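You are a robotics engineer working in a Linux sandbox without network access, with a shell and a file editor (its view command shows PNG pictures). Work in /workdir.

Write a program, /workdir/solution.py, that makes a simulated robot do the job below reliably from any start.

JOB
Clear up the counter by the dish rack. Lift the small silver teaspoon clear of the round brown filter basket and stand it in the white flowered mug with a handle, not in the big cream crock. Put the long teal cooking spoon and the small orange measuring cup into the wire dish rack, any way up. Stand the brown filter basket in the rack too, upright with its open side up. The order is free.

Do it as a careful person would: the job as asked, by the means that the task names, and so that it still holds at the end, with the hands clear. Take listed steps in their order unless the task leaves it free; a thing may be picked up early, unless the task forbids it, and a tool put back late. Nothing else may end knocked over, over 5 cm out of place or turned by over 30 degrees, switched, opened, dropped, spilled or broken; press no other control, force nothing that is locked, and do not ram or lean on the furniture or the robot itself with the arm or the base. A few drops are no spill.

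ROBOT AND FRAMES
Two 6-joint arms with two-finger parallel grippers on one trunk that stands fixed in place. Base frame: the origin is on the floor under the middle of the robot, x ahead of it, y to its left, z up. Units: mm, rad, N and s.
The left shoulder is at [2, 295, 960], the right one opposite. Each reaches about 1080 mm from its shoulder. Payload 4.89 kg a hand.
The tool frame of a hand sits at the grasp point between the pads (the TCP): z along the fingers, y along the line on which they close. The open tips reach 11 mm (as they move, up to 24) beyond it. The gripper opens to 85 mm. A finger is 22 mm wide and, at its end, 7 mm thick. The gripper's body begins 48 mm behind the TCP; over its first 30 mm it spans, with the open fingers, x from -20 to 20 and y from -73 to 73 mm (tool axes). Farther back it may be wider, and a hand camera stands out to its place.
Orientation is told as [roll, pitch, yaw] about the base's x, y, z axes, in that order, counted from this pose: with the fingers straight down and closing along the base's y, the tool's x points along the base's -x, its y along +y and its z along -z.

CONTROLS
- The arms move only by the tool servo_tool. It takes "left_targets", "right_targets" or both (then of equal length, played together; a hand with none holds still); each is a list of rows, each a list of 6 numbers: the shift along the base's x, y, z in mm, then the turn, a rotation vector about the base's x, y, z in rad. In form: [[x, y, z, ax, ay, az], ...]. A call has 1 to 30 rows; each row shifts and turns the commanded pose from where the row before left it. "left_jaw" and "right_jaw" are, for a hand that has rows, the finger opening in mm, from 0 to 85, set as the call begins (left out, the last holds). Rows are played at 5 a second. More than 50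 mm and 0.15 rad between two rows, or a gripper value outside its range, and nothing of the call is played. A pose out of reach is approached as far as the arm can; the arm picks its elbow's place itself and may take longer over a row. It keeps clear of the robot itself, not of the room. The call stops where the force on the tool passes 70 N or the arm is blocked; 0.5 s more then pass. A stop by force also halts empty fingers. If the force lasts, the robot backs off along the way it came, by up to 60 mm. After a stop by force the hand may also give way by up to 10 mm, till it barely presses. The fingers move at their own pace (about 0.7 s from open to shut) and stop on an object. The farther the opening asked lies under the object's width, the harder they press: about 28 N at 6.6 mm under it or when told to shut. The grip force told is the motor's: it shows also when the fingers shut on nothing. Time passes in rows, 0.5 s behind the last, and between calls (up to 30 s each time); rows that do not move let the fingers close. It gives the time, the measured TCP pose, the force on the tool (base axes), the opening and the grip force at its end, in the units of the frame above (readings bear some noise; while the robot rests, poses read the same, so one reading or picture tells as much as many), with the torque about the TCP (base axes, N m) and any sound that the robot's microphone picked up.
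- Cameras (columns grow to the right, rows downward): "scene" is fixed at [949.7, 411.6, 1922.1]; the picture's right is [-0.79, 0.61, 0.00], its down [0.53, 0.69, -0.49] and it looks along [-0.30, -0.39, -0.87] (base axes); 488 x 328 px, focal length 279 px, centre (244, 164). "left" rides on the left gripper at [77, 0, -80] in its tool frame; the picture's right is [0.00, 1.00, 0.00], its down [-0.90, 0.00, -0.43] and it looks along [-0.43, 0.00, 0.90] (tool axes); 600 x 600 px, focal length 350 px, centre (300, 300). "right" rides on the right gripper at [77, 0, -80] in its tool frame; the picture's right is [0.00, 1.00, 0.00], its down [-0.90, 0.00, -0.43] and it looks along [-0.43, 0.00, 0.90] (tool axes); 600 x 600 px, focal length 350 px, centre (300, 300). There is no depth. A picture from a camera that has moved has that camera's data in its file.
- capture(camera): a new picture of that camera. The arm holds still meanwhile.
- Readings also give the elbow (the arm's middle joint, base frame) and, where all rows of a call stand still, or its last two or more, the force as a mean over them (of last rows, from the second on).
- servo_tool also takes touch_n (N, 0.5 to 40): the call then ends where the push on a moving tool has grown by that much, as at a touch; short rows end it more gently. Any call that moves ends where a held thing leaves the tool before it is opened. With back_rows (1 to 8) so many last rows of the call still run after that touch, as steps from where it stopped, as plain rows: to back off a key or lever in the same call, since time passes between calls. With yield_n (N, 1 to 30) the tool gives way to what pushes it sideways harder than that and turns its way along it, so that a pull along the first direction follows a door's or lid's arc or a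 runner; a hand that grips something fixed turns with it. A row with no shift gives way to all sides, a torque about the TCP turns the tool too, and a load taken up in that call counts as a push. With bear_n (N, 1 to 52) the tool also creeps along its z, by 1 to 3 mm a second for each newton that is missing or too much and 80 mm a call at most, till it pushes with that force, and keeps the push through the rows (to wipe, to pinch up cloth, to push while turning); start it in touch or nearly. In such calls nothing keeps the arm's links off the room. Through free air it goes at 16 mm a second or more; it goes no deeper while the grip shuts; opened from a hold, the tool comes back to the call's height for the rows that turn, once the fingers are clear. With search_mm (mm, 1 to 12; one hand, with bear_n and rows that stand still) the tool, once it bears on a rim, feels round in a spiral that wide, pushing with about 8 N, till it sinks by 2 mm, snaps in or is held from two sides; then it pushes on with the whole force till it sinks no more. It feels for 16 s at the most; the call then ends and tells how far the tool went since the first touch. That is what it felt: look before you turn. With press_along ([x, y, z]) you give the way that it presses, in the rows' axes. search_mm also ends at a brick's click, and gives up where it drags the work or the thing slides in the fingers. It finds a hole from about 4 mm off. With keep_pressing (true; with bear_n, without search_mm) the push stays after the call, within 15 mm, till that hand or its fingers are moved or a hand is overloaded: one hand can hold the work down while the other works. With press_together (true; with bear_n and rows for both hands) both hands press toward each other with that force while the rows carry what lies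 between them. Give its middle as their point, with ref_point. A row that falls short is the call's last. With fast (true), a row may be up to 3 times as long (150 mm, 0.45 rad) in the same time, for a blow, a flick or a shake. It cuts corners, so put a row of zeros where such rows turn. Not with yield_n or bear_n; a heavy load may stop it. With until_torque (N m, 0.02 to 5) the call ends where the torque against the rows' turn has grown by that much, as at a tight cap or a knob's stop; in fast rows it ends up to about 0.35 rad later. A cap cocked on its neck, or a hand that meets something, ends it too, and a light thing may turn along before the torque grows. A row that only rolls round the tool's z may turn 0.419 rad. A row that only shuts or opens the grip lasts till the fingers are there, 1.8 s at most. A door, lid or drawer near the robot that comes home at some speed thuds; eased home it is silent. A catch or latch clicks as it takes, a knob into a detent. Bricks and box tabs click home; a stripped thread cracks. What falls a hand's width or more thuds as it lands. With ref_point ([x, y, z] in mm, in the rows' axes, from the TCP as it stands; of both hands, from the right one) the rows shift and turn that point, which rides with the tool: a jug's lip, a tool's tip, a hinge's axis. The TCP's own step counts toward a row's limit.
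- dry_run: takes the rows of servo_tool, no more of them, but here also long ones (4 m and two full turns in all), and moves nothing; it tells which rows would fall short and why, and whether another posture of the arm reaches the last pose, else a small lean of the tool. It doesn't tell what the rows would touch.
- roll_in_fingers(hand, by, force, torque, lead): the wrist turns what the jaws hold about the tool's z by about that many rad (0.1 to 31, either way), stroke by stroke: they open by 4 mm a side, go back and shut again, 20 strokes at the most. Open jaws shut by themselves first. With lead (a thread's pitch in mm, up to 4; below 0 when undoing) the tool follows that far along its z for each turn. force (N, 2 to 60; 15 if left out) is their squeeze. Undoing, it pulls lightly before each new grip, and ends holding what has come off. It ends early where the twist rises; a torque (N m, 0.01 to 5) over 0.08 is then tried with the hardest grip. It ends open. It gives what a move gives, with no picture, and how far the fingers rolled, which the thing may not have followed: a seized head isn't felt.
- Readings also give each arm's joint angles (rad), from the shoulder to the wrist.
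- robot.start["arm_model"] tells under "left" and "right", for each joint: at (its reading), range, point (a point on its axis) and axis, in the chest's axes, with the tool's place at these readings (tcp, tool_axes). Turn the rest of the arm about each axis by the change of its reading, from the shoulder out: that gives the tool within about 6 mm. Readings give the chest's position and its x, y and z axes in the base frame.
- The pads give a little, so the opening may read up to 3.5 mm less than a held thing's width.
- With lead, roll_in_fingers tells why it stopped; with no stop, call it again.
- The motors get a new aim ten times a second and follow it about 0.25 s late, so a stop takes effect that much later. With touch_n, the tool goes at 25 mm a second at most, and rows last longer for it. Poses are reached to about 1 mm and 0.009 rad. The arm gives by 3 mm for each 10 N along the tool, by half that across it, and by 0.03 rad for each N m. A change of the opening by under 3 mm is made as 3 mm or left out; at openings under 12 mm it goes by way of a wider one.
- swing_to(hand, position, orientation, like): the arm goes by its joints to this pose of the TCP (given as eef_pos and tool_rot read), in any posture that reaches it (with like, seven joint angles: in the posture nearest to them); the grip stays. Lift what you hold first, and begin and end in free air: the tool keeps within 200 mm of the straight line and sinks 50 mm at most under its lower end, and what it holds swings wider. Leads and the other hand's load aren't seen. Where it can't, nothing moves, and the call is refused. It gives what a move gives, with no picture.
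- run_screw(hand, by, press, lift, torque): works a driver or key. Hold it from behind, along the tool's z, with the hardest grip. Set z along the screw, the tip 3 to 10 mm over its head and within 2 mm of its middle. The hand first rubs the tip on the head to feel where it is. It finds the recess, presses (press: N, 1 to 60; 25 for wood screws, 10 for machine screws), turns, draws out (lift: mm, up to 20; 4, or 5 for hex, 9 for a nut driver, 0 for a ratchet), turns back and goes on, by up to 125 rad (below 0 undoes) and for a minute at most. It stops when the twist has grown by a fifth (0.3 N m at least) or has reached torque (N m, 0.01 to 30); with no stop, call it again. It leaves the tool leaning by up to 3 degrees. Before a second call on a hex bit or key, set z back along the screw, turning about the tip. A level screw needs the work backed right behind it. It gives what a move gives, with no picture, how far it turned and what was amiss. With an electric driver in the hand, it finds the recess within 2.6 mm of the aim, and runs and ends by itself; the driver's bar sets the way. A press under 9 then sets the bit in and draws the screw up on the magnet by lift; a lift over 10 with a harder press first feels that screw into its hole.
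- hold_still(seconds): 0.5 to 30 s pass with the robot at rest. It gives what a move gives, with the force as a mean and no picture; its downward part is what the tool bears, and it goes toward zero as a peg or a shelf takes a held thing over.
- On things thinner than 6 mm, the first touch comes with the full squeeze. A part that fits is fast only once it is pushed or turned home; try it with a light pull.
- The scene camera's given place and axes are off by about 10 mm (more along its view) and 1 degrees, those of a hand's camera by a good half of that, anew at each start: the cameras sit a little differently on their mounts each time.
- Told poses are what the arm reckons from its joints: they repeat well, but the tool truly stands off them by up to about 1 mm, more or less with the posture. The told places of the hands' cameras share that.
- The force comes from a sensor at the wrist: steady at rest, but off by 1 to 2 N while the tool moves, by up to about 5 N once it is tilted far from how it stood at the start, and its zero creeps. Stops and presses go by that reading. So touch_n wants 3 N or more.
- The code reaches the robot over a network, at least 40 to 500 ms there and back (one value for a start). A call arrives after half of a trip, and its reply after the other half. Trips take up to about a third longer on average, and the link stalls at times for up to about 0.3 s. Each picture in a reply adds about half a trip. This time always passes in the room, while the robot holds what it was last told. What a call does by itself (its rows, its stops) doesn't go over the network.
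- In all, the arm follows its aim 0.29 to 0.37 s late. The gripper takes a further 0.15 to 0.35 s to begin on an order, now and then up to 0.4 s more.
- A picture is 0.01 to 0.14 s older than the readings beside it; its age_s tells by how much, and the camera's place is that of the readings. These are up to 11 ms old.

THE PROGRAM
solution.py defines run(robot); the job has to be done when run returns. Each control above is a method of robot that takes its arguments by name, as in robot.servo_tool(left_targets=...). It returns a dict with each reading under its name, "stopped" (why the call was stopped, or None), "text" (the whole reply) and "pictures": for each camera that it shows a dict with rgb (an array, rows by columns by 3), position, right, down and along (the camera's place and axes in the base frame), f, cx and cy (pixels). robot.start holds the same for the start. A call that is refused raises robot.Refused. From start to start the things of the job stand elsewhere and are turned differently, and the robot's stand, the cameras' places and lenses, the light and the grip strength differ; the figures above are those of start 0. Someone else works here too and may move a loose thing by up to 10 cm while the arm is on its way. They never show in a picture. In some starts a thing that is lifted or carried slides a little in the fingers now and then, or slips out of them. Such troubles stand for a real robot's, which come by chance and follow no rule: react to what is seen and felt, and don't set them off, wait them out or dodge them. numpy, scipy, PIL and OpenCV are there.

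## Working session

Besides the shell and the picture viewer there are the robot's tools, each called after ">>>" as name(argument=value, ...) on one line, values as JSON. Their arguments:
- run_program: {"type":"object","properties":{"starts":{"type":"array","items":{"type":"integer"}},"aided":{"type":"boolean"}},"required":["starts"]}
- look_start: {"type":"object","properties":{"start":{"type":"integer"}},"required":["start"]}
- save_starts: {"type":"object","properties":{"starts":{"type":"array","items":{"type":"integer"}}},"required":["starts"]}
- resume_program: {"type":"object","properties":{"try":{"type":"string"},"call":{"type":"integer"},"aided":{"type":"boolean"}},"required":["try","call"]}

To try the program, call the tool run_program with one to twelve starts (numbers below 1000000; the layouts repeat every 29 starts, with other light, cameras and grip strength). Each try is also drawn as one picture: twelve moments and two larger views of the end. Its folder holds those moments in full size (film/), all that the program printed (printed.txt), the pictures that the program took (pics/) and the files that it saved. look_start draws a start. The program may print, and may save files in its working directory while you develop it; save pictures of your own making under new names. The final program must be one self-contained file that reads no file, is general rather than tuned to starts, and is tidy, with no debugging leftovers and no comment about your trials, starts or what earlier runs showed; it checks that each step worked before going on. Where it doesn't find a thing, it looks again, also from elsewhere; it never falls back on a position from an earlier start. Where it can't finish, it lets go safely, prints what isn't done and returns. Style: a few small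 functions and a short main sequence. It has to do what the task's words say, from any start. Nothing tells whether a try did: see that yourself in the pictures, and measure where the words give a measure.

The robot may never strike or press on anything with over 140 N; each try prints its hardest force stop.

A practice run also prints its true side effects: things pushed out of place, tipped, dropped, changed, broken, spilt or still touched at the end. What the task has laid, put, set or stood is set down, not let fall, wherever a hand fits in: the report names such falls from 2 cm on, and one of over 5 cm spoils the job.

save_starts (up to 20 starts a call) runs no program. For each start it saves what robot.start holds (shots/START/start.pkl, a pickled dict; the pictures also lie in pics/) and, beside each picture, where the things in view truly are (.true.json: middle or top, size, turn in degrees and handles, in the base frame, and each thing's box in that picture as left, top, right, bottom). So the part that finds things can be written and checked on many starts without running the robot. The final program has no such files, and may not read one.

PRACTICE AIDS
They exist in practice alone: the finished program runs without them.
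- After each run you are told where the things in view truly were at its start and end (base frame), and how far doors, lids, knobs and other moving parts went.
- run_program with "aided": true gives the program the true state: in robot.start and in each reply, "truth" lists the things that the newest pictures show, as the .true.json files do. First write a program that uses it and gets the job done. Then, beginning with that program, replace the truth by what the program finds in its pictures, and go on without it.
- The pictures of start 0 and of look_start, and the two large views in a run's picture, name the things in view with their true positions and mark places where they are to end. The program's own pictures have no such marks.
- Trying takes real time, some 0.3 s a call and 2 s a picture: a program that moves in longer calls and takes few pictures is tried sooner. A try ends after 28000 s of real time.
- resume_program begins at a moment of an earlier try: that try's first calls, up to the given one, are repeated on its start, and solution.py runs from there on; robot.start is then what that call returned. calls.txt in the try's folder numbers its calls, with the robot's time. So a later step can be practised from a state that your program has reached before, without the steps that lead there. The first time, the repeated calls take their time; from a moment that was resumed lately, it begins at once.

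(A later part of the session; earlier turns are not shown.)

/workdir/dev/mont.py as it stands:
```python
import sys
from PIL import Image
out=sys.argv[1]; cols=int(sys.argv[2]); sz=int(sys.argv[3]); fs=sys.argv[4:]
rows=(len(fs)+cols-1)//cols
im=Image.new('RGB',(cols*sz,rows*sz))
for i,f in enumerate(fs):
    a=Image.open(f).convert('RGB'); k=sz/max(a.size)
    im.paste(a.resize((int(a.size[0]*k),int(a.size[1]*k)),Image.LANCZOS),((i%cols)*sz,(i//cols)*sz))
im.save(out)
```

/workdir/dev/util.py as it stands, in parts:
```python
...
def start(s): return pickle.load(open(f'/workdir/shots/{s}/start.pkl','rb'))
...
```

```bash
cd /workdir; cat > dev/proto.py <<'E'
import numpy as np, pickle
from scipy.spatial.transform import Rotation as Rot
UP=np.array([0,0,1.]); DOWN=np.diag([-1.,1,-1])
def unit(v): return np.asarray(v,float)/np.linalg.norm(v)
def frame(q): return (Rot.from_rotvec([q[3],q[4],0])*Rot.from_rotvec([0,0,q[5]])).as_matrix()@DOWN
def pose(p,R):
    ax=np.cross(-UP,R[:,2]); t=ax/np.sinc(np.arccos(np.clip(-R[2,2],-1,1))/np.pi)
    M=Rot.from_rotvec(-t).as_matrix()@R@DOWN
    return np.r_[p,t[:2],np.arctan2(M[1,0],M[0,0])]
def head(a): return np.array([np.cos(np.radians(a)),np.sin(np.radians(a)),0])
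def tool(yaw=0,lean=0,toward=None):
    toward=yaw if toward is None else toward
    return (Rot.from_rotvec(np.radians(lean)*np.cross(head(toward),UP))*Rot.from_euler('z',yaw,degrees=True)).as_matrix()@DOWN
def along(d,alpha,phi,camsign=1):
    d=unit(d); n=np.cross(d,UP); n*=np.sign(n[0]); a,f=np.radians([alpha,phi])
    z=np.cos(a)*(-np.cos(f)*UP+np.sin(f)*n)+np.sin(a)*d; x=camsign*unit(d-z*(d@z))
    return np.c_[x,np.cross(z,x),z]
def sh(q,x=0,y=0,z=0): return q+np.array([x,y,z,0,0,0])
LOG=open('log.txt','w')
class Hand:
    def __init__(s,robot,side): s.r=robot; s.side=side; s.last=robot.start
    @property
    def q(s): return pose(s.last[s.side+'_eef_pos'],Rot.from_euler('xyz',s.last[s.side+'_tool_rot']).as_matrix()@DOWN)
    def note(s,w):
        l=s.last;h=s.side
        print(w,l['clock'],l[h+'_eef_pos'],l[h+'_tool_rot'],'F',l[h+'_contact_force'],'w',l[h+'_width'],l[h+'_gripper_force'],(l['stopped'] or '')[:110],[x for x in l['text'].split('\n') if 'sound' in x or 'heard' in x],file=LOG,flush=True)
    def move(s,*qs,step=30,jaw=None,**k):
        a=s.q; P=[a]
        for b in qs:
            n=max(1,int(np.ceil(max(np.linalg.norm((b-a)[:3])/step,np.linalg.norm((b-a)[3:])/0.11))))
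            P+=list(np.linspace(a,b,n+1)[1:]); a=b
        rows=[[*map(float,(b-a)[:3]),*map(float,Rot.from_matrix(frame(b)@frame(a).T).as_rotvec())] for a,b in zip(P,P[1:])]
        if jaw is not None: k[s.side+'_jaw']=jaw
        while rows:
            s.last=s.r.servo_tool(**{s.side+'_targets':rows[:30]},**k); rows=rows[30:]; s.note('move')
            if s.last['stopped']: break
    def grip(s,w):
        s.last=s.r.servo_tool(**{s.side+'_targets':[[0]*6],s.side+'_jaw':w}); s.note('grip %g'%w)
    def cap(s): s.r.capture(camera=s.side); print('   pic',file=LOG)
def run(robot):
    T={t['name']:t for t in robot.start['truth']}
    o=np.array(T['dish rack']['top'])-np.array([905,135,911.])
    L,R=Hand(robot,'left'),Hand(robot,'right')
    # teal
    A=along([.052,-1,0],18,17,-1); g=pose(np.array([695.5,90,911.])+o-20*A[:,2],A)
    L.move(sh(g,-30,0,120),sh(g,0,0,25),jaw=24); L.cap()
    L.move(sh(g,0,0,-8),step=2,touch_n=4); L.grip(0); L.cap()
    B=Rot.from_euler('z',87,degrees=True).as_matrix()@A; p=pose(np.array([905,215,918.])+o-20*B[:,2],B)
    L.move(sh(g,0,0,15),sh(g,-8,0,135)); L.cap(); L.move(sh(p,-30,0,130),sh(p,0,0,20)); L.cap()
    L.move(sh(p,0,0,-10),step=2,touch_n=4); L.grip(26); L.move(sh(p,0,0,30),sh(p,-30,0,140)); L.cap(); L.move(pose([550,300,1150],tool(0,10)))
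    # cup
    c=np.array(T['quarter cup measure']['centre']); g=pose([c[0],c[1],936],tool(0,25))
    R.move(sh(g,0,0,140),sh(g,0,0,50),jaw=78); R.cap(); R.move(g); R.grip(0); R.cap()
    p=pose(np.array([878,130,948.])+o,tool(30,40))
    R.move(sh(g,0,0,150),sh(p,-30,-10,140),sh(p,0,0,25)); R.cap(); R.move(sh(p,0,0,-10),step=2,touch_n=4); R.grip(70)
    R.move(sh(p,0,0,30),sh(p,-30,-10,140)); R.cap()
    # teaspoon
    A=along([0,-1,0],12,22); x=np.array([860,-78.5,966.5])+o; g=pose(x-12*A[:,2],A)
    R.move(sh(g,-60,0,120),sh(g,-15,0,40),jaw=30); R.cap(); R.move(g,step=4,touch_n=5); R.cap(); R.grip(0); R.cap()
    R.move(sh(g,0,0,30),sh(g,-70,0,120)); R.cap()
    m=T['mug']; mc=(np.array(m['centre'])-19.5*head(m['yaw']))
    B=tool(0,70); d=B@(A.T@[0,-1,0]); tp=np.array([mc[0]-8,mc[1],909]); p=pose(tp-130*d-12*B[:,2],B)
    R.move(sh(p,-50,0,105)); R.cap(); R.move(sh(p,0,0,100),sh(p,0,0,20)); R.cap(); R.move(sh(p,0,0,-8),step=2,touch_n=3.5); R.cap(); R.grip(35); R.cap()
    R.move(sh(p,-40,0,25),sh(p,-80,0,100)); R.cap()
    # basket
    A=tool(0,28); g=pose(np.array([860,-94.5,967.])+o,A)
    R.move(sh(g,-60,0,120),sh(g,0,0,45),jaw=32); R.cap(); R.move(g,step=5,touch_n=6); R.grip(0); R.cap()
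    p=pose(np.array([817,120,979.])+o,A)
    R.move(sh(g,0,0,20),sh(g,-40,0,125)); R.cap(); R.move(sh(p,0,0,115),sh(p,0,0,20)); R.move(sh(p,0,0,-10),step=2,touch_n=4); R.grip(30); R.cap()
    R.move(sh(p,0,0,120)); R.move(pose(np.array([700,-250,1200])+o,tool(0,10)));R.cap()
    L.move(pose(np.array([760,150,1200])+o,tool(0,15))); L.cap()
E
cp dev/proto.py solution.py
```

```text
(no output)
```

>>> run_program(starts=[0], aided=true)

```text
start 0: the program ran to its end; ended at 95 s after 59 calls; force stops 0; side effects: none; picture: runs/006_start0/film.png
truly, at the start (base frame, mm): teaspoon middle [860.0, -141.0, 969.0], turned 180.0 degrees; mug middle [795.0, -367.0, 948.0], turned 134.0 degrees; cooking spoon middle [695.0, 97.0, 911.0], turned -177.0 degrees; dish rack top [905.0, 135.0, 911.0], turned 180.0 degrees; coffee filter basket middle [860.0, -140.0, 933.0], turned 180.0 degrees; quarter cup measure middle [659.0, -188.0, 918.0], turned 90.0 degrees
truly, at the end (base frame, mm): teaspoon middle [807.0, -360.0, 968.0], turned 173.0 degrees; mug middle [795.0, -367.0, 948.0], turned 134.0 degrees; cooking spoon middle [896.0, 218.0, 919.0], turned -91.0 degrees; dish rack top [900.0, 134.0, 911.0], turned 180.0 degrees; coffee filter basket middle [827.0, 79.0, 945.0], turned -167.0 degrees; quarter cup measure middle [879.0, 135.0, 930.0], turned 124.0 degrees; dish rack middle [940.0, 134.0, 962.0], turned 180.0 degrees; glass cupboard left door middle [888.0, -326.0, 1459.0], turned to 0.0 degrees (shut 0.0, open 95.0); drain board middle [915.0, 135.0, 908.0], turned -180.0 degrees; frying pan middle [1134.0, 134.0, 1093.0], turned 0.0 degrees; china spoon rest middle [1035.0, -83.0, 1402.0], turned -180.0 degrees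; floral utensil crock middle [800.0, -600.0, 975.0], turned -120.0 degrees
truly, parts that move: towel drawer slides from 0 (shut) to 402 (open) mm: -0 at the start, -0 to -0 on the way, -0 at the end; glass cupboard left door turns from 0 (shut) to 95 (open) degrees: 0 at the start, 0 to 0 on the way, 0 at the end
```

```bash
cd /workdir; cut -c1-190 runs/006_start0/log.txt | sed 's/stopped in row//; s/the force on the tool changed by as much as was asked.*/TOUCH/' ; ls runs/006_start0/pics/*.png | wc -l; python3 dev/mont.py /tmp/a.png 6 320 $(ls runs/006_start0/pics/*.png | tail -n +4)
```

```text
move 4.5 [689.2, 95.3, 953.6] [0.307, -0.302, -1.611] F [-0.6, 0.1, 0.8] w 24.1 0.1  []
   pic
move 8.0 [689.0, 95.7, 933.7] [0.307, -0.302, -1.611] F [-0.4, 0.0, 1.2] w 24.1 0.0  13 (left hand): TOUCH
grip 0 9.3 [688.9, 95.7, 933.7] [0.307, -0.302, -1.611] F [-0.1, -0.3, 0.5] w 11.9 27.9  []
   pic
move 11.5 [681.2, 95.3, 1064.1] [0.31, -0.293, -1.613] F [-0.2, -0.2, -0.9] w 11.9 27.9  []
   pic
move 16.2 [899.5, 209.8, 955.2] [0.317, -0.3, -0.099] F [-0.4, 0.5, -0.9] w 11.9 27.7  []
   pic
move 19.2 [899.3, 209.8, 941.7] [0.317, -0.302, -0.1] F [-0.9, 0.5, 0.0] w 11.9 27.9  11 (left hand): TOUCH
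grip 26 20.6 [899.2, 209.9, 942.0] [0.317, -0.302, -0.1] F [-0.1, 1.1, 0.3] w 25.5 0.1  []
move 22.3 [868.5, 209.2, 1075.6] [0.305, -0.304, -0.096] F [0.0, 0.5, -1.4] w 25.5 0.1  []
   pic
move 25.7 [550.4, 300.1, 1149.8] [0.002, -0.176, 0.002] F [0.1, -0.2, 0.4] w 25.5 0.1  []
move 29.6 [658.8, -187.3, 986.0] [-0.002, -0.434, 0.0] F [-0.6, -0.4, 2.4] w 78.4 0.0  []
   pic
move 30.9 [659.0, -188.3, 935.8] [-0.002, -0.436, 0.0] F [-0.6, -0.7, 2.6] w 78.4 0.0  []
grip 0 33.1 [658.9, -188.3, 936.0] [-0.003, -0.435, 0.0] F [-0.5, -0.7, 2.3] w 53.5 28.0  []
   pic
move 38.7 [877.3, 130.5, 973.6] [0.002, -0.703, 0.524] F [-0.6, -1.4, 4.1] w 53.5 27.7  []
   pic
move 42.3 [877.2, 130.7, 951.4] [0.004, -0.7, 0.524] F [-0.7, -0.1, 5.0] w 53.5 27.6  14 (right hand): TOUCH
grip 70 43.6 [877.2, 130.7, 951.3] [0.004, -0.7, 0.524] F [-0.5, -0.2, 3.7] w 70.0 0.0  []
move 45.4 [848.3, 119.9, 1087.6] [-0.002, -0.693, 0.525] F [-0.8, -1.0, 3.2] w 70.0 0.1  []
   pic
move 49.3 [840.3, -76.0, 1017.8] [-0.394, 0.189, 1.491] F [-0.3, -0.6, 0.8] w 30.1 0.1  []
   pic
move 52.5 [855.4, -75.8, 977.1] [-0.389, 0.195, 1.492] F [-0.3, -0.3, 1.1] w 30.1 0.1  []
   pic
grip 0 54.0 [855.4, -75.7, 977.4] [-0.389, 0.195, 1.492] F [-0.3, -0.6, 1.2] w 14.0 28.3  []
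   pic
move 56.0 [785.5, -76.4, 1096.7] [-0.394, 0.192, 1.492] F [0.0, -0.3, 0.2] w 14.0 28.1  []
   pic
move 60.3 [756.3, -380.4, 1146.6] [-0.005, -1.218, 0.002] F [0.2, 0.1, 3.3] w 2.4 21.8  []
   pic
move 62.2 [808.3, -380.9, 1062.0] [0.012, -1.223, -0.014] F [-0.5, 0.2, 3.9] w 2.4 22.3  []
   pic
move 65.7 [807.0, -380.9, 1042.6] [0.012, -1.224, -0.005] F [0.6, 0.3, 5.6] w 2.4 21.6  13 (right hand): TOUCH
   pic
grip 35 67.2 [806.9, -380.9, 1042.6] [0.012, -1.224, -0.005] F [0.1, 0.3, 4.6] w 34.6 0.0  []
   pic
move 69.1 [727.1, -381.2, 1141.3] [-0.007, -1.217, 0.003] F [-0.7, 0.3, 3.1] w 34.6 0.0  []
   pic
move 73.2 [859.9, -94.1, 1013.0] [-0.002, -0.492, 0.002] F [-1.0, -0.2, 2.6] w 31.8 0.0  []
   pic
move 76.1 [860.0, -94.2, 966.6] [-0.002, -0.494, 0.002] F [-0.4, -0.4, 1.9] w 31.8 0.0  []
grip 0 77.6 [859.8, -94.6, 967.1] [-0.003, -0.486, 0.003] F [0.3, -1.4, 4.6] w 6.6 27.3  []
   pic
move 79.6 [820.7, -94.0, 1091.1] [0.005, -0.485, -0.002] F [-0.2, -0.2, 0.9] w 9.1 2.0  []
   pic
move 82.9 [816.2, 120.3, 999.1] [0.002, -0.501, -0.002] F [-0.5, -0.8, 1.0] w 5.6 26.2  []
move 85.3 [816.3, 120.5, 988.7] [-0.004, -0.494, 0.002] F [-0.8, -1.1, 1.2] w 5.6 26.9  9 (right hand): TOUCH
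grip 30 86.8 [816.3, 120.4, 988.9] [-0.004, -0.496, 0.002] F [-0.4, -0.8, 2.6] w 30.1 0.1  []
   pic
move 88.6 [817.1, 120.0, 1097.6] [0.002, -0.487, -0.002] F [-0.8, 0.4, 2.2] w 30.1 0.0  []
move 92.2 [699.2, -249.8, 1200.6] [0.0, -0.173, 0.004] F [0.0, 0.0, 0.8] w 30.1 0.0  []
   pic
move 94.9 [760.7, 149.1, 1201.0] [0.004, -0.258, 0.002] F [0.0, 0.0, -0.9] w 25.5 0.1  []
   pic
27
```

View /tmp/a.png

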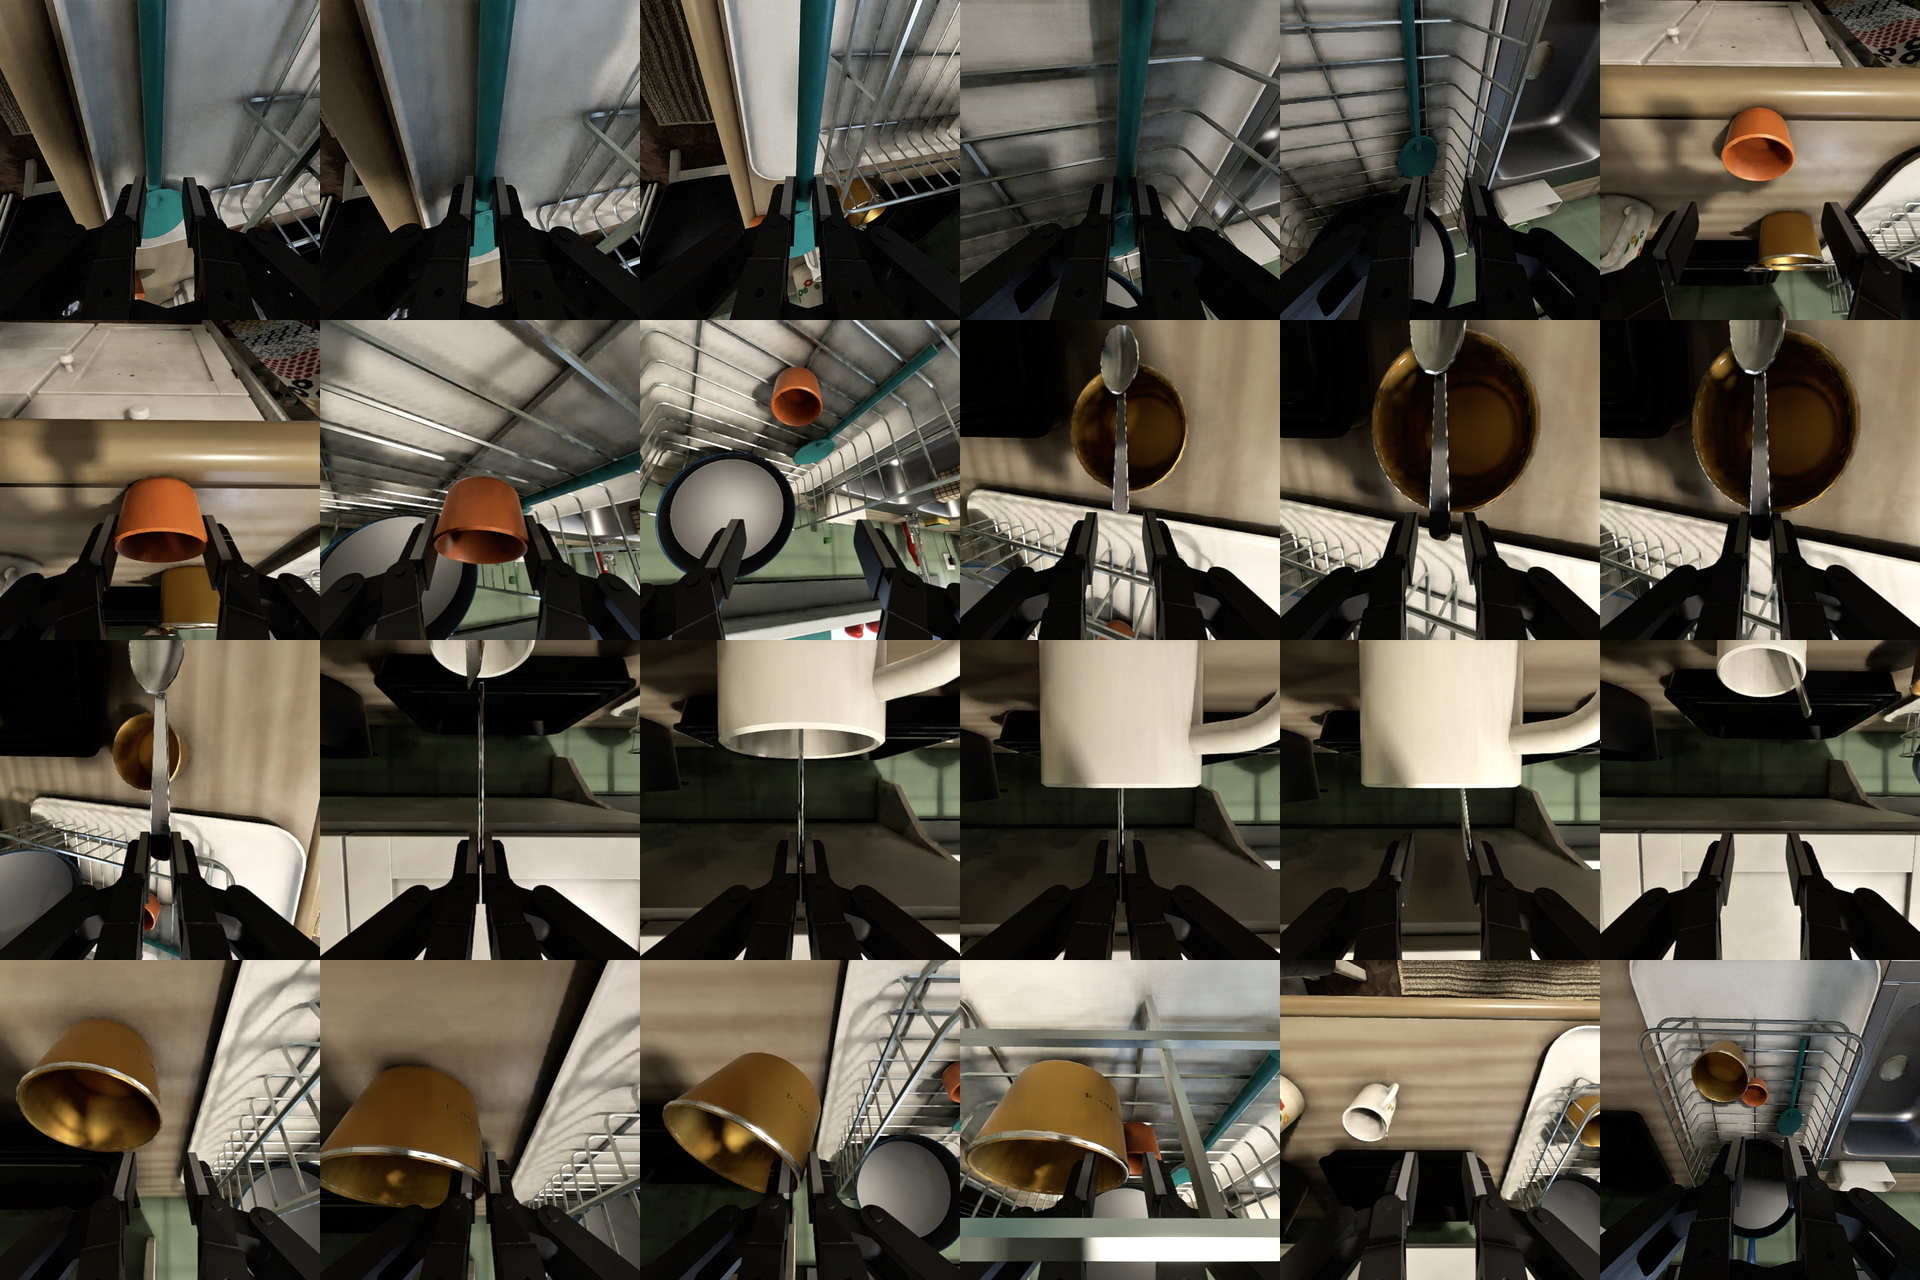

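```bash
cd /workdir; sed -i 's/sh(p,-30,0,140))/sh(p,0,0,140))/; s/sh(p,-30,0,130)/sh(p,0,0,130)/; s/sh(p,-30,-10,140)/sh(p,0,0,140)/g; s/    def cap(s): s.r.capture(camera=s.side); print(.   pic.,file=LOG)/    def cap(s): pass/' dev/proto.py; cp dev/proto.py solution.py; grep -n "def cap" solution.py
```

```text
39:    def cap(s): pass
```

>>> run_program(starts=[1,2,3,4,6,9,10,12], aided=true)

```text
start 1: the program ran to its end; ended at 88 s after 35 calls; force stops 0; side effects: none; picture: runs/007_start1/film.png
truly, at the start (base frame, mm): teaspoon middle [810.0, -141.0, 969.0], turned 180.0 degrees; mug middle [726.0, -380.0, 948.0], turned 46.0 degrees; cooking spoon middle [645.0, 97.0, 911.0], turned -177.0 degrees; dish rack top [855.0, 135.0, 911.0], turned 180.0 degrees; coffee filter basket middle [810.0, -140.0, 933.0], turned 180.0 degrees; quarter cup measure middle [674.0, -138.0, 918.0], turned 81.0 degrees
truly, at the end (base frame, mm): teaspoon middle [727.0, -392.0, 964.0], turned 90.0 degrees; mug middle [726.0, -380.0, 948.0], turned 46.0 degrees; cooking spoon middle [848.0, 218.0, 919.0], turned -91.0 degrees; dish rack top [855.0, 135.0, 911.0], turned -180.0 degrees; coffee filter basket middle [774.0, 77.0, 945.0], turned -168.0 degrees; quarter cup measure middle [832.0, 132.0, 930.0], turned 108.0 degrees; dish rack middle [895.0, 135.0, 962.0], turned -180.0 degrees; glass cupboard left door middle [838.0, -326.0, 1459.0], turned to 0.0 degrees (shut 0.0, open 95.0); drain board middle [865.0, 135.0, 908.0], turned -180.0 degrees; china spoon rest middle [985.0, -83.0, 1402.0], turned -180.0 degrees; frying pan middle [1089.0, 135.0, 1095.0], turned 0.0 degrees; floral utensil crock middle [750.0, -600.0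, 975.0], turned -120.0 degrees; peppercorns jar middle [615.0, -620.0, 943.0], turned -150.0 degrees
truly, parts that move: towel drawer slides from 0 (shut) to 402 (open) mm: -0 at the start, -0 to -0 on the way, -0 at the end; glass cupboard left door turns from 0 (shut) to 95 (open) degrees: 0 at the start, 0 to 0 on the way, 0 at the end

start 2: the program ran to its end; ended at 111 s after 36 calls; force stops 0; side effects: none; picture: runs/007_start2/film.png
truly, at the start (base frame, mm): teaspoon middle [860.0, -91.0, 969.0], turned 180.0 degrees; mug middle [745.0, -289.0, 948.0], turned 157.0 degrees; cooking spoon middle [695.0, 147.0, 911.0], turned -177.0 degrees; dish rack top [905.0, 185.0, 911.0], turned 180.0 degrees; coffee filter basket middle [860.0, -90.0, 933.0], turned 180.0 degrees; quarter cup measure middle [721.0, -119.0, 918.0], turned 39.0 degrees
truly, at the end (base frame, mm): teaspoon middle [815.0, 113.0, 978.0], turned 138.0 degrees; mug middle [745.0, -289.0, 948.0], turned 157.0 degrees; cooking spoon middle [899.0, 268.0, 919.0], turned -90.0 degrees; dish rack top [905.0, 185.0, 911.0], turned -180.0 degrees; coffee filter basket middle [825.0, 126.0, 945.0], turned -169.0 degrees; quarter cup measure middle [883.0, 183.0, 930.0], turned 69.0 degrees; dish rack middle [945.0, 185.0, 962.0], turned -180.0 degrees; glass cupboard left door middle [888.0, -276.0, 1459.0], turned to 0.0 degrees (shut 0.0, open 95.0); drain board middle [915.0, 185.0, 908.0], turned 180.0 degrees; china spoon rest middle [1035.0, -33.0, 1402.0], turned -180.0 degrees; frying pan middle [1139.0, 185.0, 1095.0], turned 0.0 degrees; floral utensil crock middle [800.0, -550.0, 975.0], turned -120.0 degrees; peppercorns jar middle [665.0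, -570.0, 943.0], turned -150.0 degrees
truly, parts that move: towel drawer slides from 0 (shut) to 402 (open) mm: -0 at the start, -0 to -0 on the way, -0 at the end; glass cupboard left door turns from 0 (shut) to 95 (open) degrees: 0 at the start, 0 to 0 on the way, 0 at the end

start 3: the program ran to its end; ended at 92 s after 35 calls; force stops 0; side effects: none; picture: runs/007_start3/film.png
truly, at the start (base frame, mm): teaspoon middle [860.0, -142.0, 969.0], turned 180.0 degrees; mug middle [776.0, -325.0, 948.0], turned 50.0 degrees; cooking spoon middle [695.0, 97.0, 911.0], turned -177.0 degrees; dish rack top [905.0, 135.0, 911.0], turned 180.0 degrees; coffee filter basket middle [860.0, -140.0, 933.0], turned 180.0 degrees; quarter cup measure middle [675.0, -205.0, 918.0], turned -34.0 degrees
truly, at the end (base frame, mm): teaspoon middle [776.0, -330.0, 965.0], turned 135.0 degrees; mug middle [776.0, -325.0, 948.0], turned 50.0 degrees; cooking spoon middle [899.0, 218.0, 919.0], turned -91.0 degrees; dish rack top [905.0, 135.0, 911.0], turned 180.0 degrees; coffee filter basket middle [825.0, 77.0, 945.0], turned -169.0 degrees; quarter cup measure middle [883.0, 133.0, 930.0], turned -3.0 degrees; dish rack middle [945.0, 135.0, 962.0], turned 180.0 degrees; glass cupboard left door middle [888.0, -326.0, 1459.0], turned to 0.0 degrees (shut 0.0, open 95.0); drain board middle [915.0, 135.0, 908.0], turned 180.0 degrees; china spoon rest middle [1035.0, -83.0, 1402.0], turned 180.0 degrees; frying pan middle [1139.0, 135.0, 1095.0], turned 0.0 degrees; floral utensil crock middle [800.0, -600.0, 975.0], turned -120.0 degrees
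truly, parts that move: towel drawer slides from 0 (shut) to 402 (open) mm: -0 at the start, -0 to -0 on the way, -0 at the end; glass cupboard left door turns from 0 (shut) to 95 (open) degrees: 0 at the start, 0 to 0 on the way, 0 at the end

start 4: the program ran to its end; ended at 99 s after 35 calls; force stops 0; side effects: none; picture: runs/007_start4/film.png
truly, at the start (base frame, mm): teaspoon middle [860.0, -191.0, 969.0], turned 180.0 degrees; mug middle [745.0, -435.0, 948.0], turned 160.0 degrees; cooking spoon middle [695.0, 47.0, 911.0], turned -177.0 degrees; dish rack top [905.0, 85.0, 911.0], turned 180.0 degrees; coffee filter basket middle [860.0, -190.0, 933.0], turned 180.0 degrees; quarter cup measure middle [656.0, -260.0, 918.0], turned 119.0 degrees
truly, at the end (base frame, mm): teaspoon middle [775.0, -427.0, 967.0], turned 134.0 degrees; mug middle [745.0, -435.0, 948.0], turned 160.0 degrees; cooking spoon middle [898.0, 168.0, 919.0], turned -91.0 degrees; dish rack top [905.0, 85.0, 911.0], turned -180.0 degrees; coffee filter basket middle [825.0, 28.0, 945.0], turned -170.0 degrees; quarter cup measure middle [884.0, 83.0, 930.0], turned 149.0 degrees; dish rack middle [945.0, 85.0, 962.0], turned -180.0 degrees; glass cupboard left door middle [888.0, -376.0, 1459.0], turned to 0.0 degrees (shut 0.0, open 95.0); drain board middle [915.0, 85.0, 908.0], turned -180.0 degrees; china spoon rest middle [1035.0, -133.0, 1402.0], turned -180.0 degrees; frying pan middle [1139.0, 85.0, 1095.0], turned 0.0 degrees; floral utensil crock middle [800.0, -650.0, 975.0], turned -120.0 degrees
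truly, parts that move: towel drawer slides from 0 (shut) to 402 (open) mm: -0 at the start, -0 to -0 on the way, -0 at the end; glass cupboard left door turns from 0 (shut) to 95 (open) degrees: 0 at the start, 0 to 0 on the way, 0 at the end

start 6: the program ran to its end; ended at 105 s after 36 calls; force stops 0; side effects: none; picture: runs/007_start6/film.png
truly, at the start (base frame, mm): teaspoon middle [860.0, -92.0, 969.0], turned 180.0 degrees; mug middle [767.0, -329.0, 948.0], turned -111.0 degrees; cooking spoon middle [695.0, 147.0, 911.0], turned -177.0 degrees; dish rack top [905.0, 185.0, 911.0], turned 180.0 degrees; coffee filter basket middle [860.0, -90.0, 933.0], turned 180.0 degrees; quarter cup measure middle [762.0, -127.0, 918.0], turned 28.0 degrees
truly, at the end (base frame, mm): teaspoon middle [790.0, -310.0, 965.0], turned 87.0 degrees; mug middle [767.0, -329.0, 948.0], turned -111.0 degrees; cooking spoon middle [899.0, 268.0, 919.0], turned -91.0 degrees; dish rack top [905.0, 185.0, 911.0], turned 180.0 degrees; coffee filter basket middle [824.0, 125.0, 945.0], turned -170.0 degrees; quarter cup measure middle [883.0, 183.0, 930.0], turned 57.0 degrees; dish rack middle [945.0, 185.0, 962.0], turned 180.0 degrees; glass cupboard left door middle [888.0, -276.0, 1459.0], turned to 0.0 degrees (shut 0.0, open 95.0); drain board middle [915.0, 185.0, 908.0], turned 180.0 degrees; frying pan middle [1139.0, 185.0, 1095.0], turned 0.0 degrees; floral utensil crock middle [800.0, -550.0, 975.0], turned -120.0 degrees
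truly, parts that move: towel drawer slides from 0 (shut) to 402 (open) mm: -0 at the start, -0 to -0 on the way, -0 at the end; glass cupboard left door turns from 0 (shut) to 95 (open) degrees: 0 at the start, 0 to 0 on the way, 0 at the end

start 9: the program ran to its end; ended at 117 s after 37 calls; force stops 0; side effects: none; picture: runs/007_start9/film.png
truly, at the start (base frame, mm): teaspoon middle [910.0, -191.0, 969.0], turned 180.0 degrees; mug middle [890.0, -414.0, 948.0], turned 107.0 degrees; cooking spoon middle [745.0, 47.0, 911.0], turned -177.0 degrees; dish rack top [955.0, 85.0, 911.0], turned 180.0 degrees; coffee filter basket middle [910.0, -190.0, 933.0], turned 180.0 degrees; quarter cup measure middle [719.0, -271.0, 918.0], turned 127.0 degrees
truly, at the end (base frame, mm): teaspoon middle [907.0, -428.0, 962.0], turned 106.0 degrees; mug middle [890.0, -414.0, 948.0], turned 107.0 degrees; cooking spoon middle [946.0, 166.0, 919.0], turned -91.0 degrees; coffee filter basket middle [875.0, 27.0, 945.0], turned -171.0 degrees; quarter cup measure middle [933.0, 82.0, 930.0], turned 158.0 degrees; dish rack middle [995.0, 85.0, 962.0], turned -180.0 degrees; glass cupboard left door middle [938.0, -376.0, 1459.0], turned to 0.0 degrees (shut 0.0, open 95.0); drain board middle [965.0, 85.0, 908.0], turned -180.0 degrees; frying pan middle [1189.0, 85.0, 1095.0], turned 0.0 degrees; floral utensil crock middle [850.0, -650.0, 975.0], turned -120.0 degrees
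truly, parts that move: towel drawer slides from 0 (shut) to 402 (open) mm: -0 at the start, -0 to -0 on the way, -0 at the end; glass cupboard left door turns from 0 (shut) to 95 (open) degrees: 0 at the start, 0 to 0 on the way, 0 at the end

start 10: the program ran to its end; ended at 92 s after 35 calls; force stops 1, the hardest at 82 N; side effects: drain board was pushed out of place; cooking spoon was dropped, not set down; cooking spoon was let fall 13 cm into its place; picture: runs/007_start10/film.png
truly, at the start (base frame, mm): teaspoon middle [860.0, -142.0, 969.0], turned 180.0 degrees; mug middle [766.0, -444.0, 948.0], turned 22.0 degrees; cooking spoon middle [695.0, 97.0, 911.0], turned -177.0 degrees; dish rack top [905.0, 135.0, 911.0], turned 180.0 degrees; coffee filter basket middle [860.0, -140.0, 933.0], turned 180.0 degrees; quarter cup measure middle [664.0, -284.0, 918.0], turned 153.0 degrees
truly, at the end (base frame, mm): teaspoon middle [703.0, 122.0, 903.0], turned -22.0 degrees; mug middle [766.0, -444.0, 948.0], turned 22.0 degrees; cooking spoon middle [837.0, 121.0, 911.0], turned 172.0 degrees; dish rack top [1053.0, 163.0, 911.0], turned -179.0 degrees; coffee filter basket middle [840.0, 79.0, 950.0], turned -163.0 degrees; quarter cup measure middle [944.0, 141.0, 930.0], turned -177.0 degrees; glass cupboard left door middle [888.0, -326.0, 1459.0], turned to 0.0 degrees (shut 0.0, open 95.0); china spoon rest middle [1035.0, -83.0, 1402.0], turned 180.0 degrees; drain board middle [1043.0, 150.0, 908.0], turned -179.0 degrees; dish rack middle [1093.0, 163.0, 962.0], turned -179.0 degrees; floral utensil crock middle [800.0, -600.0, 975.0], turned -120.0 degrees
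truly, parts that move: towel drawer slides from 0 (shut) to 402 (open) mm: -0 at the start, -0 to -0 on the way, -0 at the end; glass cupboard left door turns from 0 (shut) to 95 (open) degrees: 0 at the start, 0 to 0 on the way, 0 at the end; gadget drawer slides from 0 (shut) to 402 (open) mm: 0 at the start, 0 to 0 on the way, 0 at the end

start 12: the program ran to its end; ended at 89 s after 35 calls; force stops 0; side effects: none; picture: runs/007_start12/film.png
truly, at the start (base frame, mm): teaspoon middle [860.0, -141.0, 969.0], turned 180.0 degrees; mug middle [784.0, -358.0, 948.0], turned -109.0 degrees; cooking spoon middle [695.0, 97.0, 911.0], turned -177.0 degrees; dish rack top [905.0, 135.0, 911.0], turned 180.0 degrees; coffee filter basket middle [860.0, -140.0, 933.0], turned 180.0 degrees; quarter cup measure middle [751.0, -223.0, 918.0], turned -44.0 degrees
truly, at the end (base frame, mm): teaspoon middle [782.0, -321.0, 968.0], turned -145.0 degrees; mug middle [784.0, -358.0, 948.0], turned -109.0 degrees; cooking spoon middle [899.0, 218.0, 919.0], turned -91.0 degrees; dish rack top [905.0, 135.0, 911.0], turned -180.0 degrees; coffee filter basket middle [824.0, 78.0, 945.0], turned -172.0 degrees; quarter cup measure middle [882.0, 132.0, 930.0], turned -15.0 degrees; dish rack middle [945.0, 135.0, 962.0], turned -180.0 degrees; glass cupboard left door middle [888.0, -326.0, 1459.0], turned to 0.0 degrees (shut 0.0, open 95.0); drain board middle [915.0, 135.0, 908.0], turned -180.0 degrees; china spoon rest middle [1035.0, -83.0, 1402.0], turned -180.0 degrees; frying pan middle [1139.0, 135.0, 1095.0], turned 0.0 degrees; floral utensil crock middle [800.0, -600.0, 975.0], turned -120.0 degrees
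truly, parts that move: towel drawer slides from 0 (shut) to 402 (open) mm: -0 at the start, -0 to -0 on the way, -0 at the end; glass cupboard left door turns from 0 (shut) to 95 (open) degrees: 0 at the start, 0 to 0 on the way, 0 at the end
```

```bash
cd /workdir; f(){ sed 's/stopped in row//; s/the force on the tool changed by as much as was asked.*/TOUCH/; s/ \[\]$//' $1 | sed -E 's/\] \[[^]]*\] F/] F/' | cut -c1-170; }; echo 10; f runs/007_start10/log.txt | head -14; echo 2;  f runs/007_start2/log.txt | sed -n 17,25p; for s in 1 2 3 4 6 9 12; do echo -n "$s: "; grep -o 'w [0-9.]* [0-9.]*' runs/007_start$s/log.txt | awk '$3>1{printf "%s/%d ",$2,$3}'; echo; done; grep -h TOUCH <(for s in 1 3 4 6 9 12; do f runs/007_start$s/log.txt; done) | awk '{printf "%s ",$5}'
```

```text
10
move 4.5 [688.6, 95.5, 954.9] F [-0.3, 0.9, 0.4] w 24.0 0.0 
move 7.7 [689.5, 95.7, 934.1] F [0.1, 0.5, 1.5] w 24.0 0.0  13 (left hand): TOUCH
grip 0 9.6 [689.5, 95.7, 934.1] F [0.3, 0.6, 0.9] w 12.0 41.9 
move 11.8 [681.4, 95.5, 1064.1] F [0.1, 0.7, -0.6] w 12.0 42.2 
move 12.8 [714.0, 113.5, 1063.9] F [0.3, 0.7, 0.7] w 0.0 33.3  3 (left hand): the held thing left the tool; the commanded pose is now the measured one ['heard: thud']
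move 17.4 [740.2, 126.7, 1045.2] F [-0.3, 1.3, 0.9] w 0.0 34.0  20 (left hand): TOUCH
grip 26 18.8 [740.1, 126.8, 1045.1] F [-0.4, 1.1, 0.3] w 26.0 0.1 
move 20.9 [818.0, 156.4, 1040.1] F [-1.3, 2.3, 5.6] w 26.0 1.2  8 (left hand): the force on the tool passed its limit at 82 N (the readings are from after the 
move 23.8 [549.6, 300.9, 1149.8] F [0.3, 0.5, 0.3] w 26.4 0.2 
move 28.2 [663.6, -283.8, 985.4] F [0.4, 0.4, 0.7] w 78.4 0.0 
move 29.3 [663.5, -283.6, 935.5] F [-0.2, 0.1, 0.1] w 78.4 0.1 
grip 0 31.5 [663.5, -283.7, 935.9] F [0.2, 0.7, -0.3] w 52.4 41.9 
move 37.4 [877.8, 131.0, 1005.9] F [10.5, 6.6, 51.6] w 52.4 42.2 
move 38.7 [878.7, 130.7, 1005.8] F [-0.8, 0.6, 3.1] w 52.4 41.6  3 (right hand): TOUCH
2
move 52.6 [840.0, -26.2, 1017.5] F [1.0, -0.1, -0.1] w 30.0 0.2 
move 56.0 [855.6, -25.7, 978.2] F [0.9, -0.3, 0.1] w 30.0 0.0 
grip 0 57.6 [855.5, -25.7, 978.1] F [1.0, -0.3, 0.3] w 14.0 30.9 
move 59.5 [787.7, -25.6, 1094.3] F [1.6, 0.0, -0.4] w 0.0 23.6  5 (right hand): the held thing left the tool; the commanded pose is now the measured one
move 63.9 [712.2, -296.0, 1147.3] F [2.2, 2.8, -0.1] w 0.0 23.4 
move 66.0 [761.7, -296.7, 1061.5] F [2.0, 2.2, 0.2] w 0.0 23.6 
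move 69.9 [761.7, -296.2, 1033.6] F [1.4, 2.0, 1.0] w 0.0 23.6 
grip 35 71.8 [761.7, -296.4, 1033.5] F [1.2, 2.1, 0.7] w 34.8 0.1 
move 73.9 [681.8, -297.2, 1141.6] F [1.6, 2.9, -0.3] w 34.8 0.1 
1: 12.1/26 12.1/25 12.1/25 12.1/25 52.8/26 52.8/25 52.8/26 14.1/25 14.1/25 14.1/26 14.1/25 14.1/25 6.8/25 5.9/25 5.9/24 5.9/24 
2: 12.0/31 12.0/30 12.0/31 12.0/30 53.6/30 53.6/30 53.6/30 14.0/30 0.0/23 0.0/23 0.0/23 0.0/23 6.4/30 6.0/29 6.0/30 6.0/30 6.0/30 
3: 11.9/35 11.9/35 11.9/35 11.9/36 53.3/35 53.3/35 53.3/35 14.0/35 14.0/35 14.0/35 14.0/35 2.5/29 6.5/35 6.1/35 6.1/34 6.1/34 
4: 12.1/20 12.1/21 12.1/21 12.1/21 53.6/20 53.6/20 53.6/20 14.0/20 14.0/20 14.0/21 2.3/15 2.3/15 6.5/20 5.9/19 5.9/20 5.9/20 
6: 11.9/32 11.9/31 11.9/31 11.9/31 52.9/31 52.9/31 52.9/31 14.0/31 14.0/32 14.0/31 14.0/31 14.0/32 6.5/30 6.1/31 6.1/31 6.1/30 6.1/31 
9: 12.0/42 12.0/42 12.0/42 12.0/43 12.0/43 12.0/42 52.4/42 52.4/42 52.4/42 14.0/43 14.0/42 14.0/42 14.0/42 14.0/42 6.4/42 6.0/41 6.0/41 6.0/41 
12: 11.9/32 11.9/33 11.9/32 11.9/32 53.2/32 53.2/33 53.2/32 14.0/32 14.0/32 2.4/26 2.4/26 2.4/26 6.8/32 5.9/32 5.9/32 5.9/32 
933.9] 941.6] 952.4] 1038.6] 985.1] 934.0] 941.9] 951.4] 1037.0] 984.7] 934.1] 942.0] 951.3] 1043.2] 985.2] 933.6] 941.6] 952.2] 1038.5] 984.9] 933.4] 941.0] 952.4] 1037.6] 984.4] 933.9] 942.0] 952.9] 1040.1] 983.7] 
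```

View /workdir/runs/007_start10/film.png

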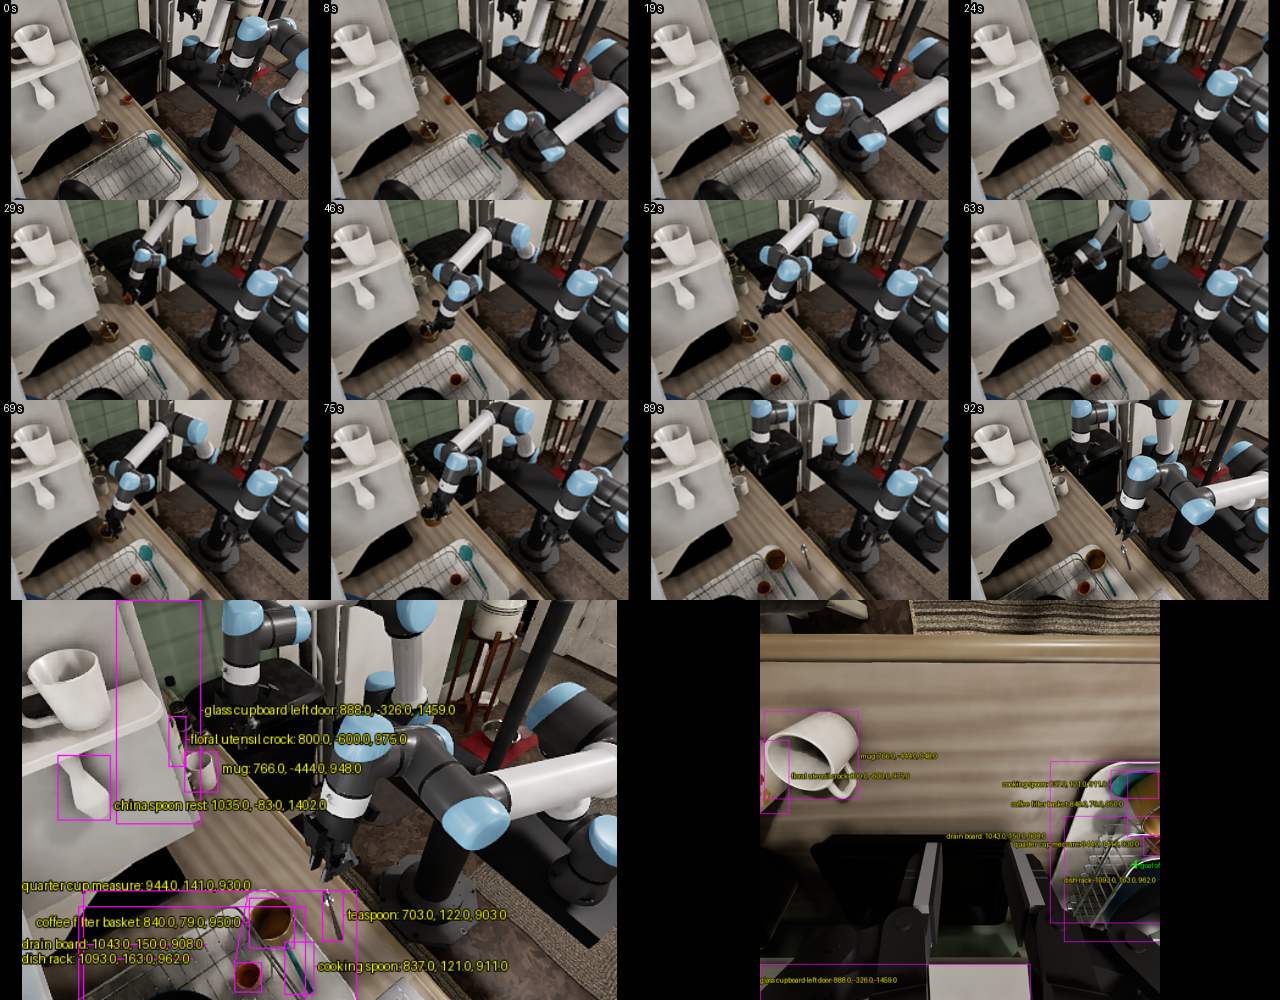

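```bash
cd /workdir; python3 - <<'E'
s=open('dev/proto.py').read()
s=s[:s.index('def run(robot)')].replace("def cap(s): pass","def cap(s): s.r.capture(camera=s.side)")
s+='''def run(robot):
    T={t['name']:t for t in robot.start['truth']}
    o=np.array(T['dish rack']['top'])-np.array([905,135,911.])
    L,R=Hand(robot,'left'),Hand(robot,'right')
    for H,y in ((L,220),(R,-280)):
        for x,dy,z,yaw,lean,tw in ((540,0,1250,0,-18,0),(540,-70,1210,60,22,80),(540,70,1210,-60,22,-80),(500,60,1290,0,18,-20),(570,-60,1220,0,15,20)):
            H.move(pose([x,y+dy,z],tool(yaw,lean,tw)),step=45); H.cap()
    for p,r in (([730,-340,1200],(0,8)),([700,-160,1170],(25,15,-25)),([690,-400,1140],(-20,18,40))):
        R.move(pose(np.array(p)+o,tool(*r)),step=45); R.cap()
    R.move(pose(np.array([790,-79,1090])+o,along([0,-1,0],5,30))); R.cap()
    A=along([0,-1,0],3,58); R.move(pose(np.array([860,-79,966])+o-65*A[:,2],A),jaw=30); R.cap()
    R.move(pose(np.array([700,-150,1120])+o,A),pose([520,-330,1200],tool(0,10)))
    for p,r in (([760,135,1210],(0,15)),([690,230,1170],(-20,15,-50))):
        L.move(pose(np.array(p)+o,tool(*r)),step=45); L.cap()
'''
open('solution.py','w').write(s)
E
```

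```text
(no output)
```

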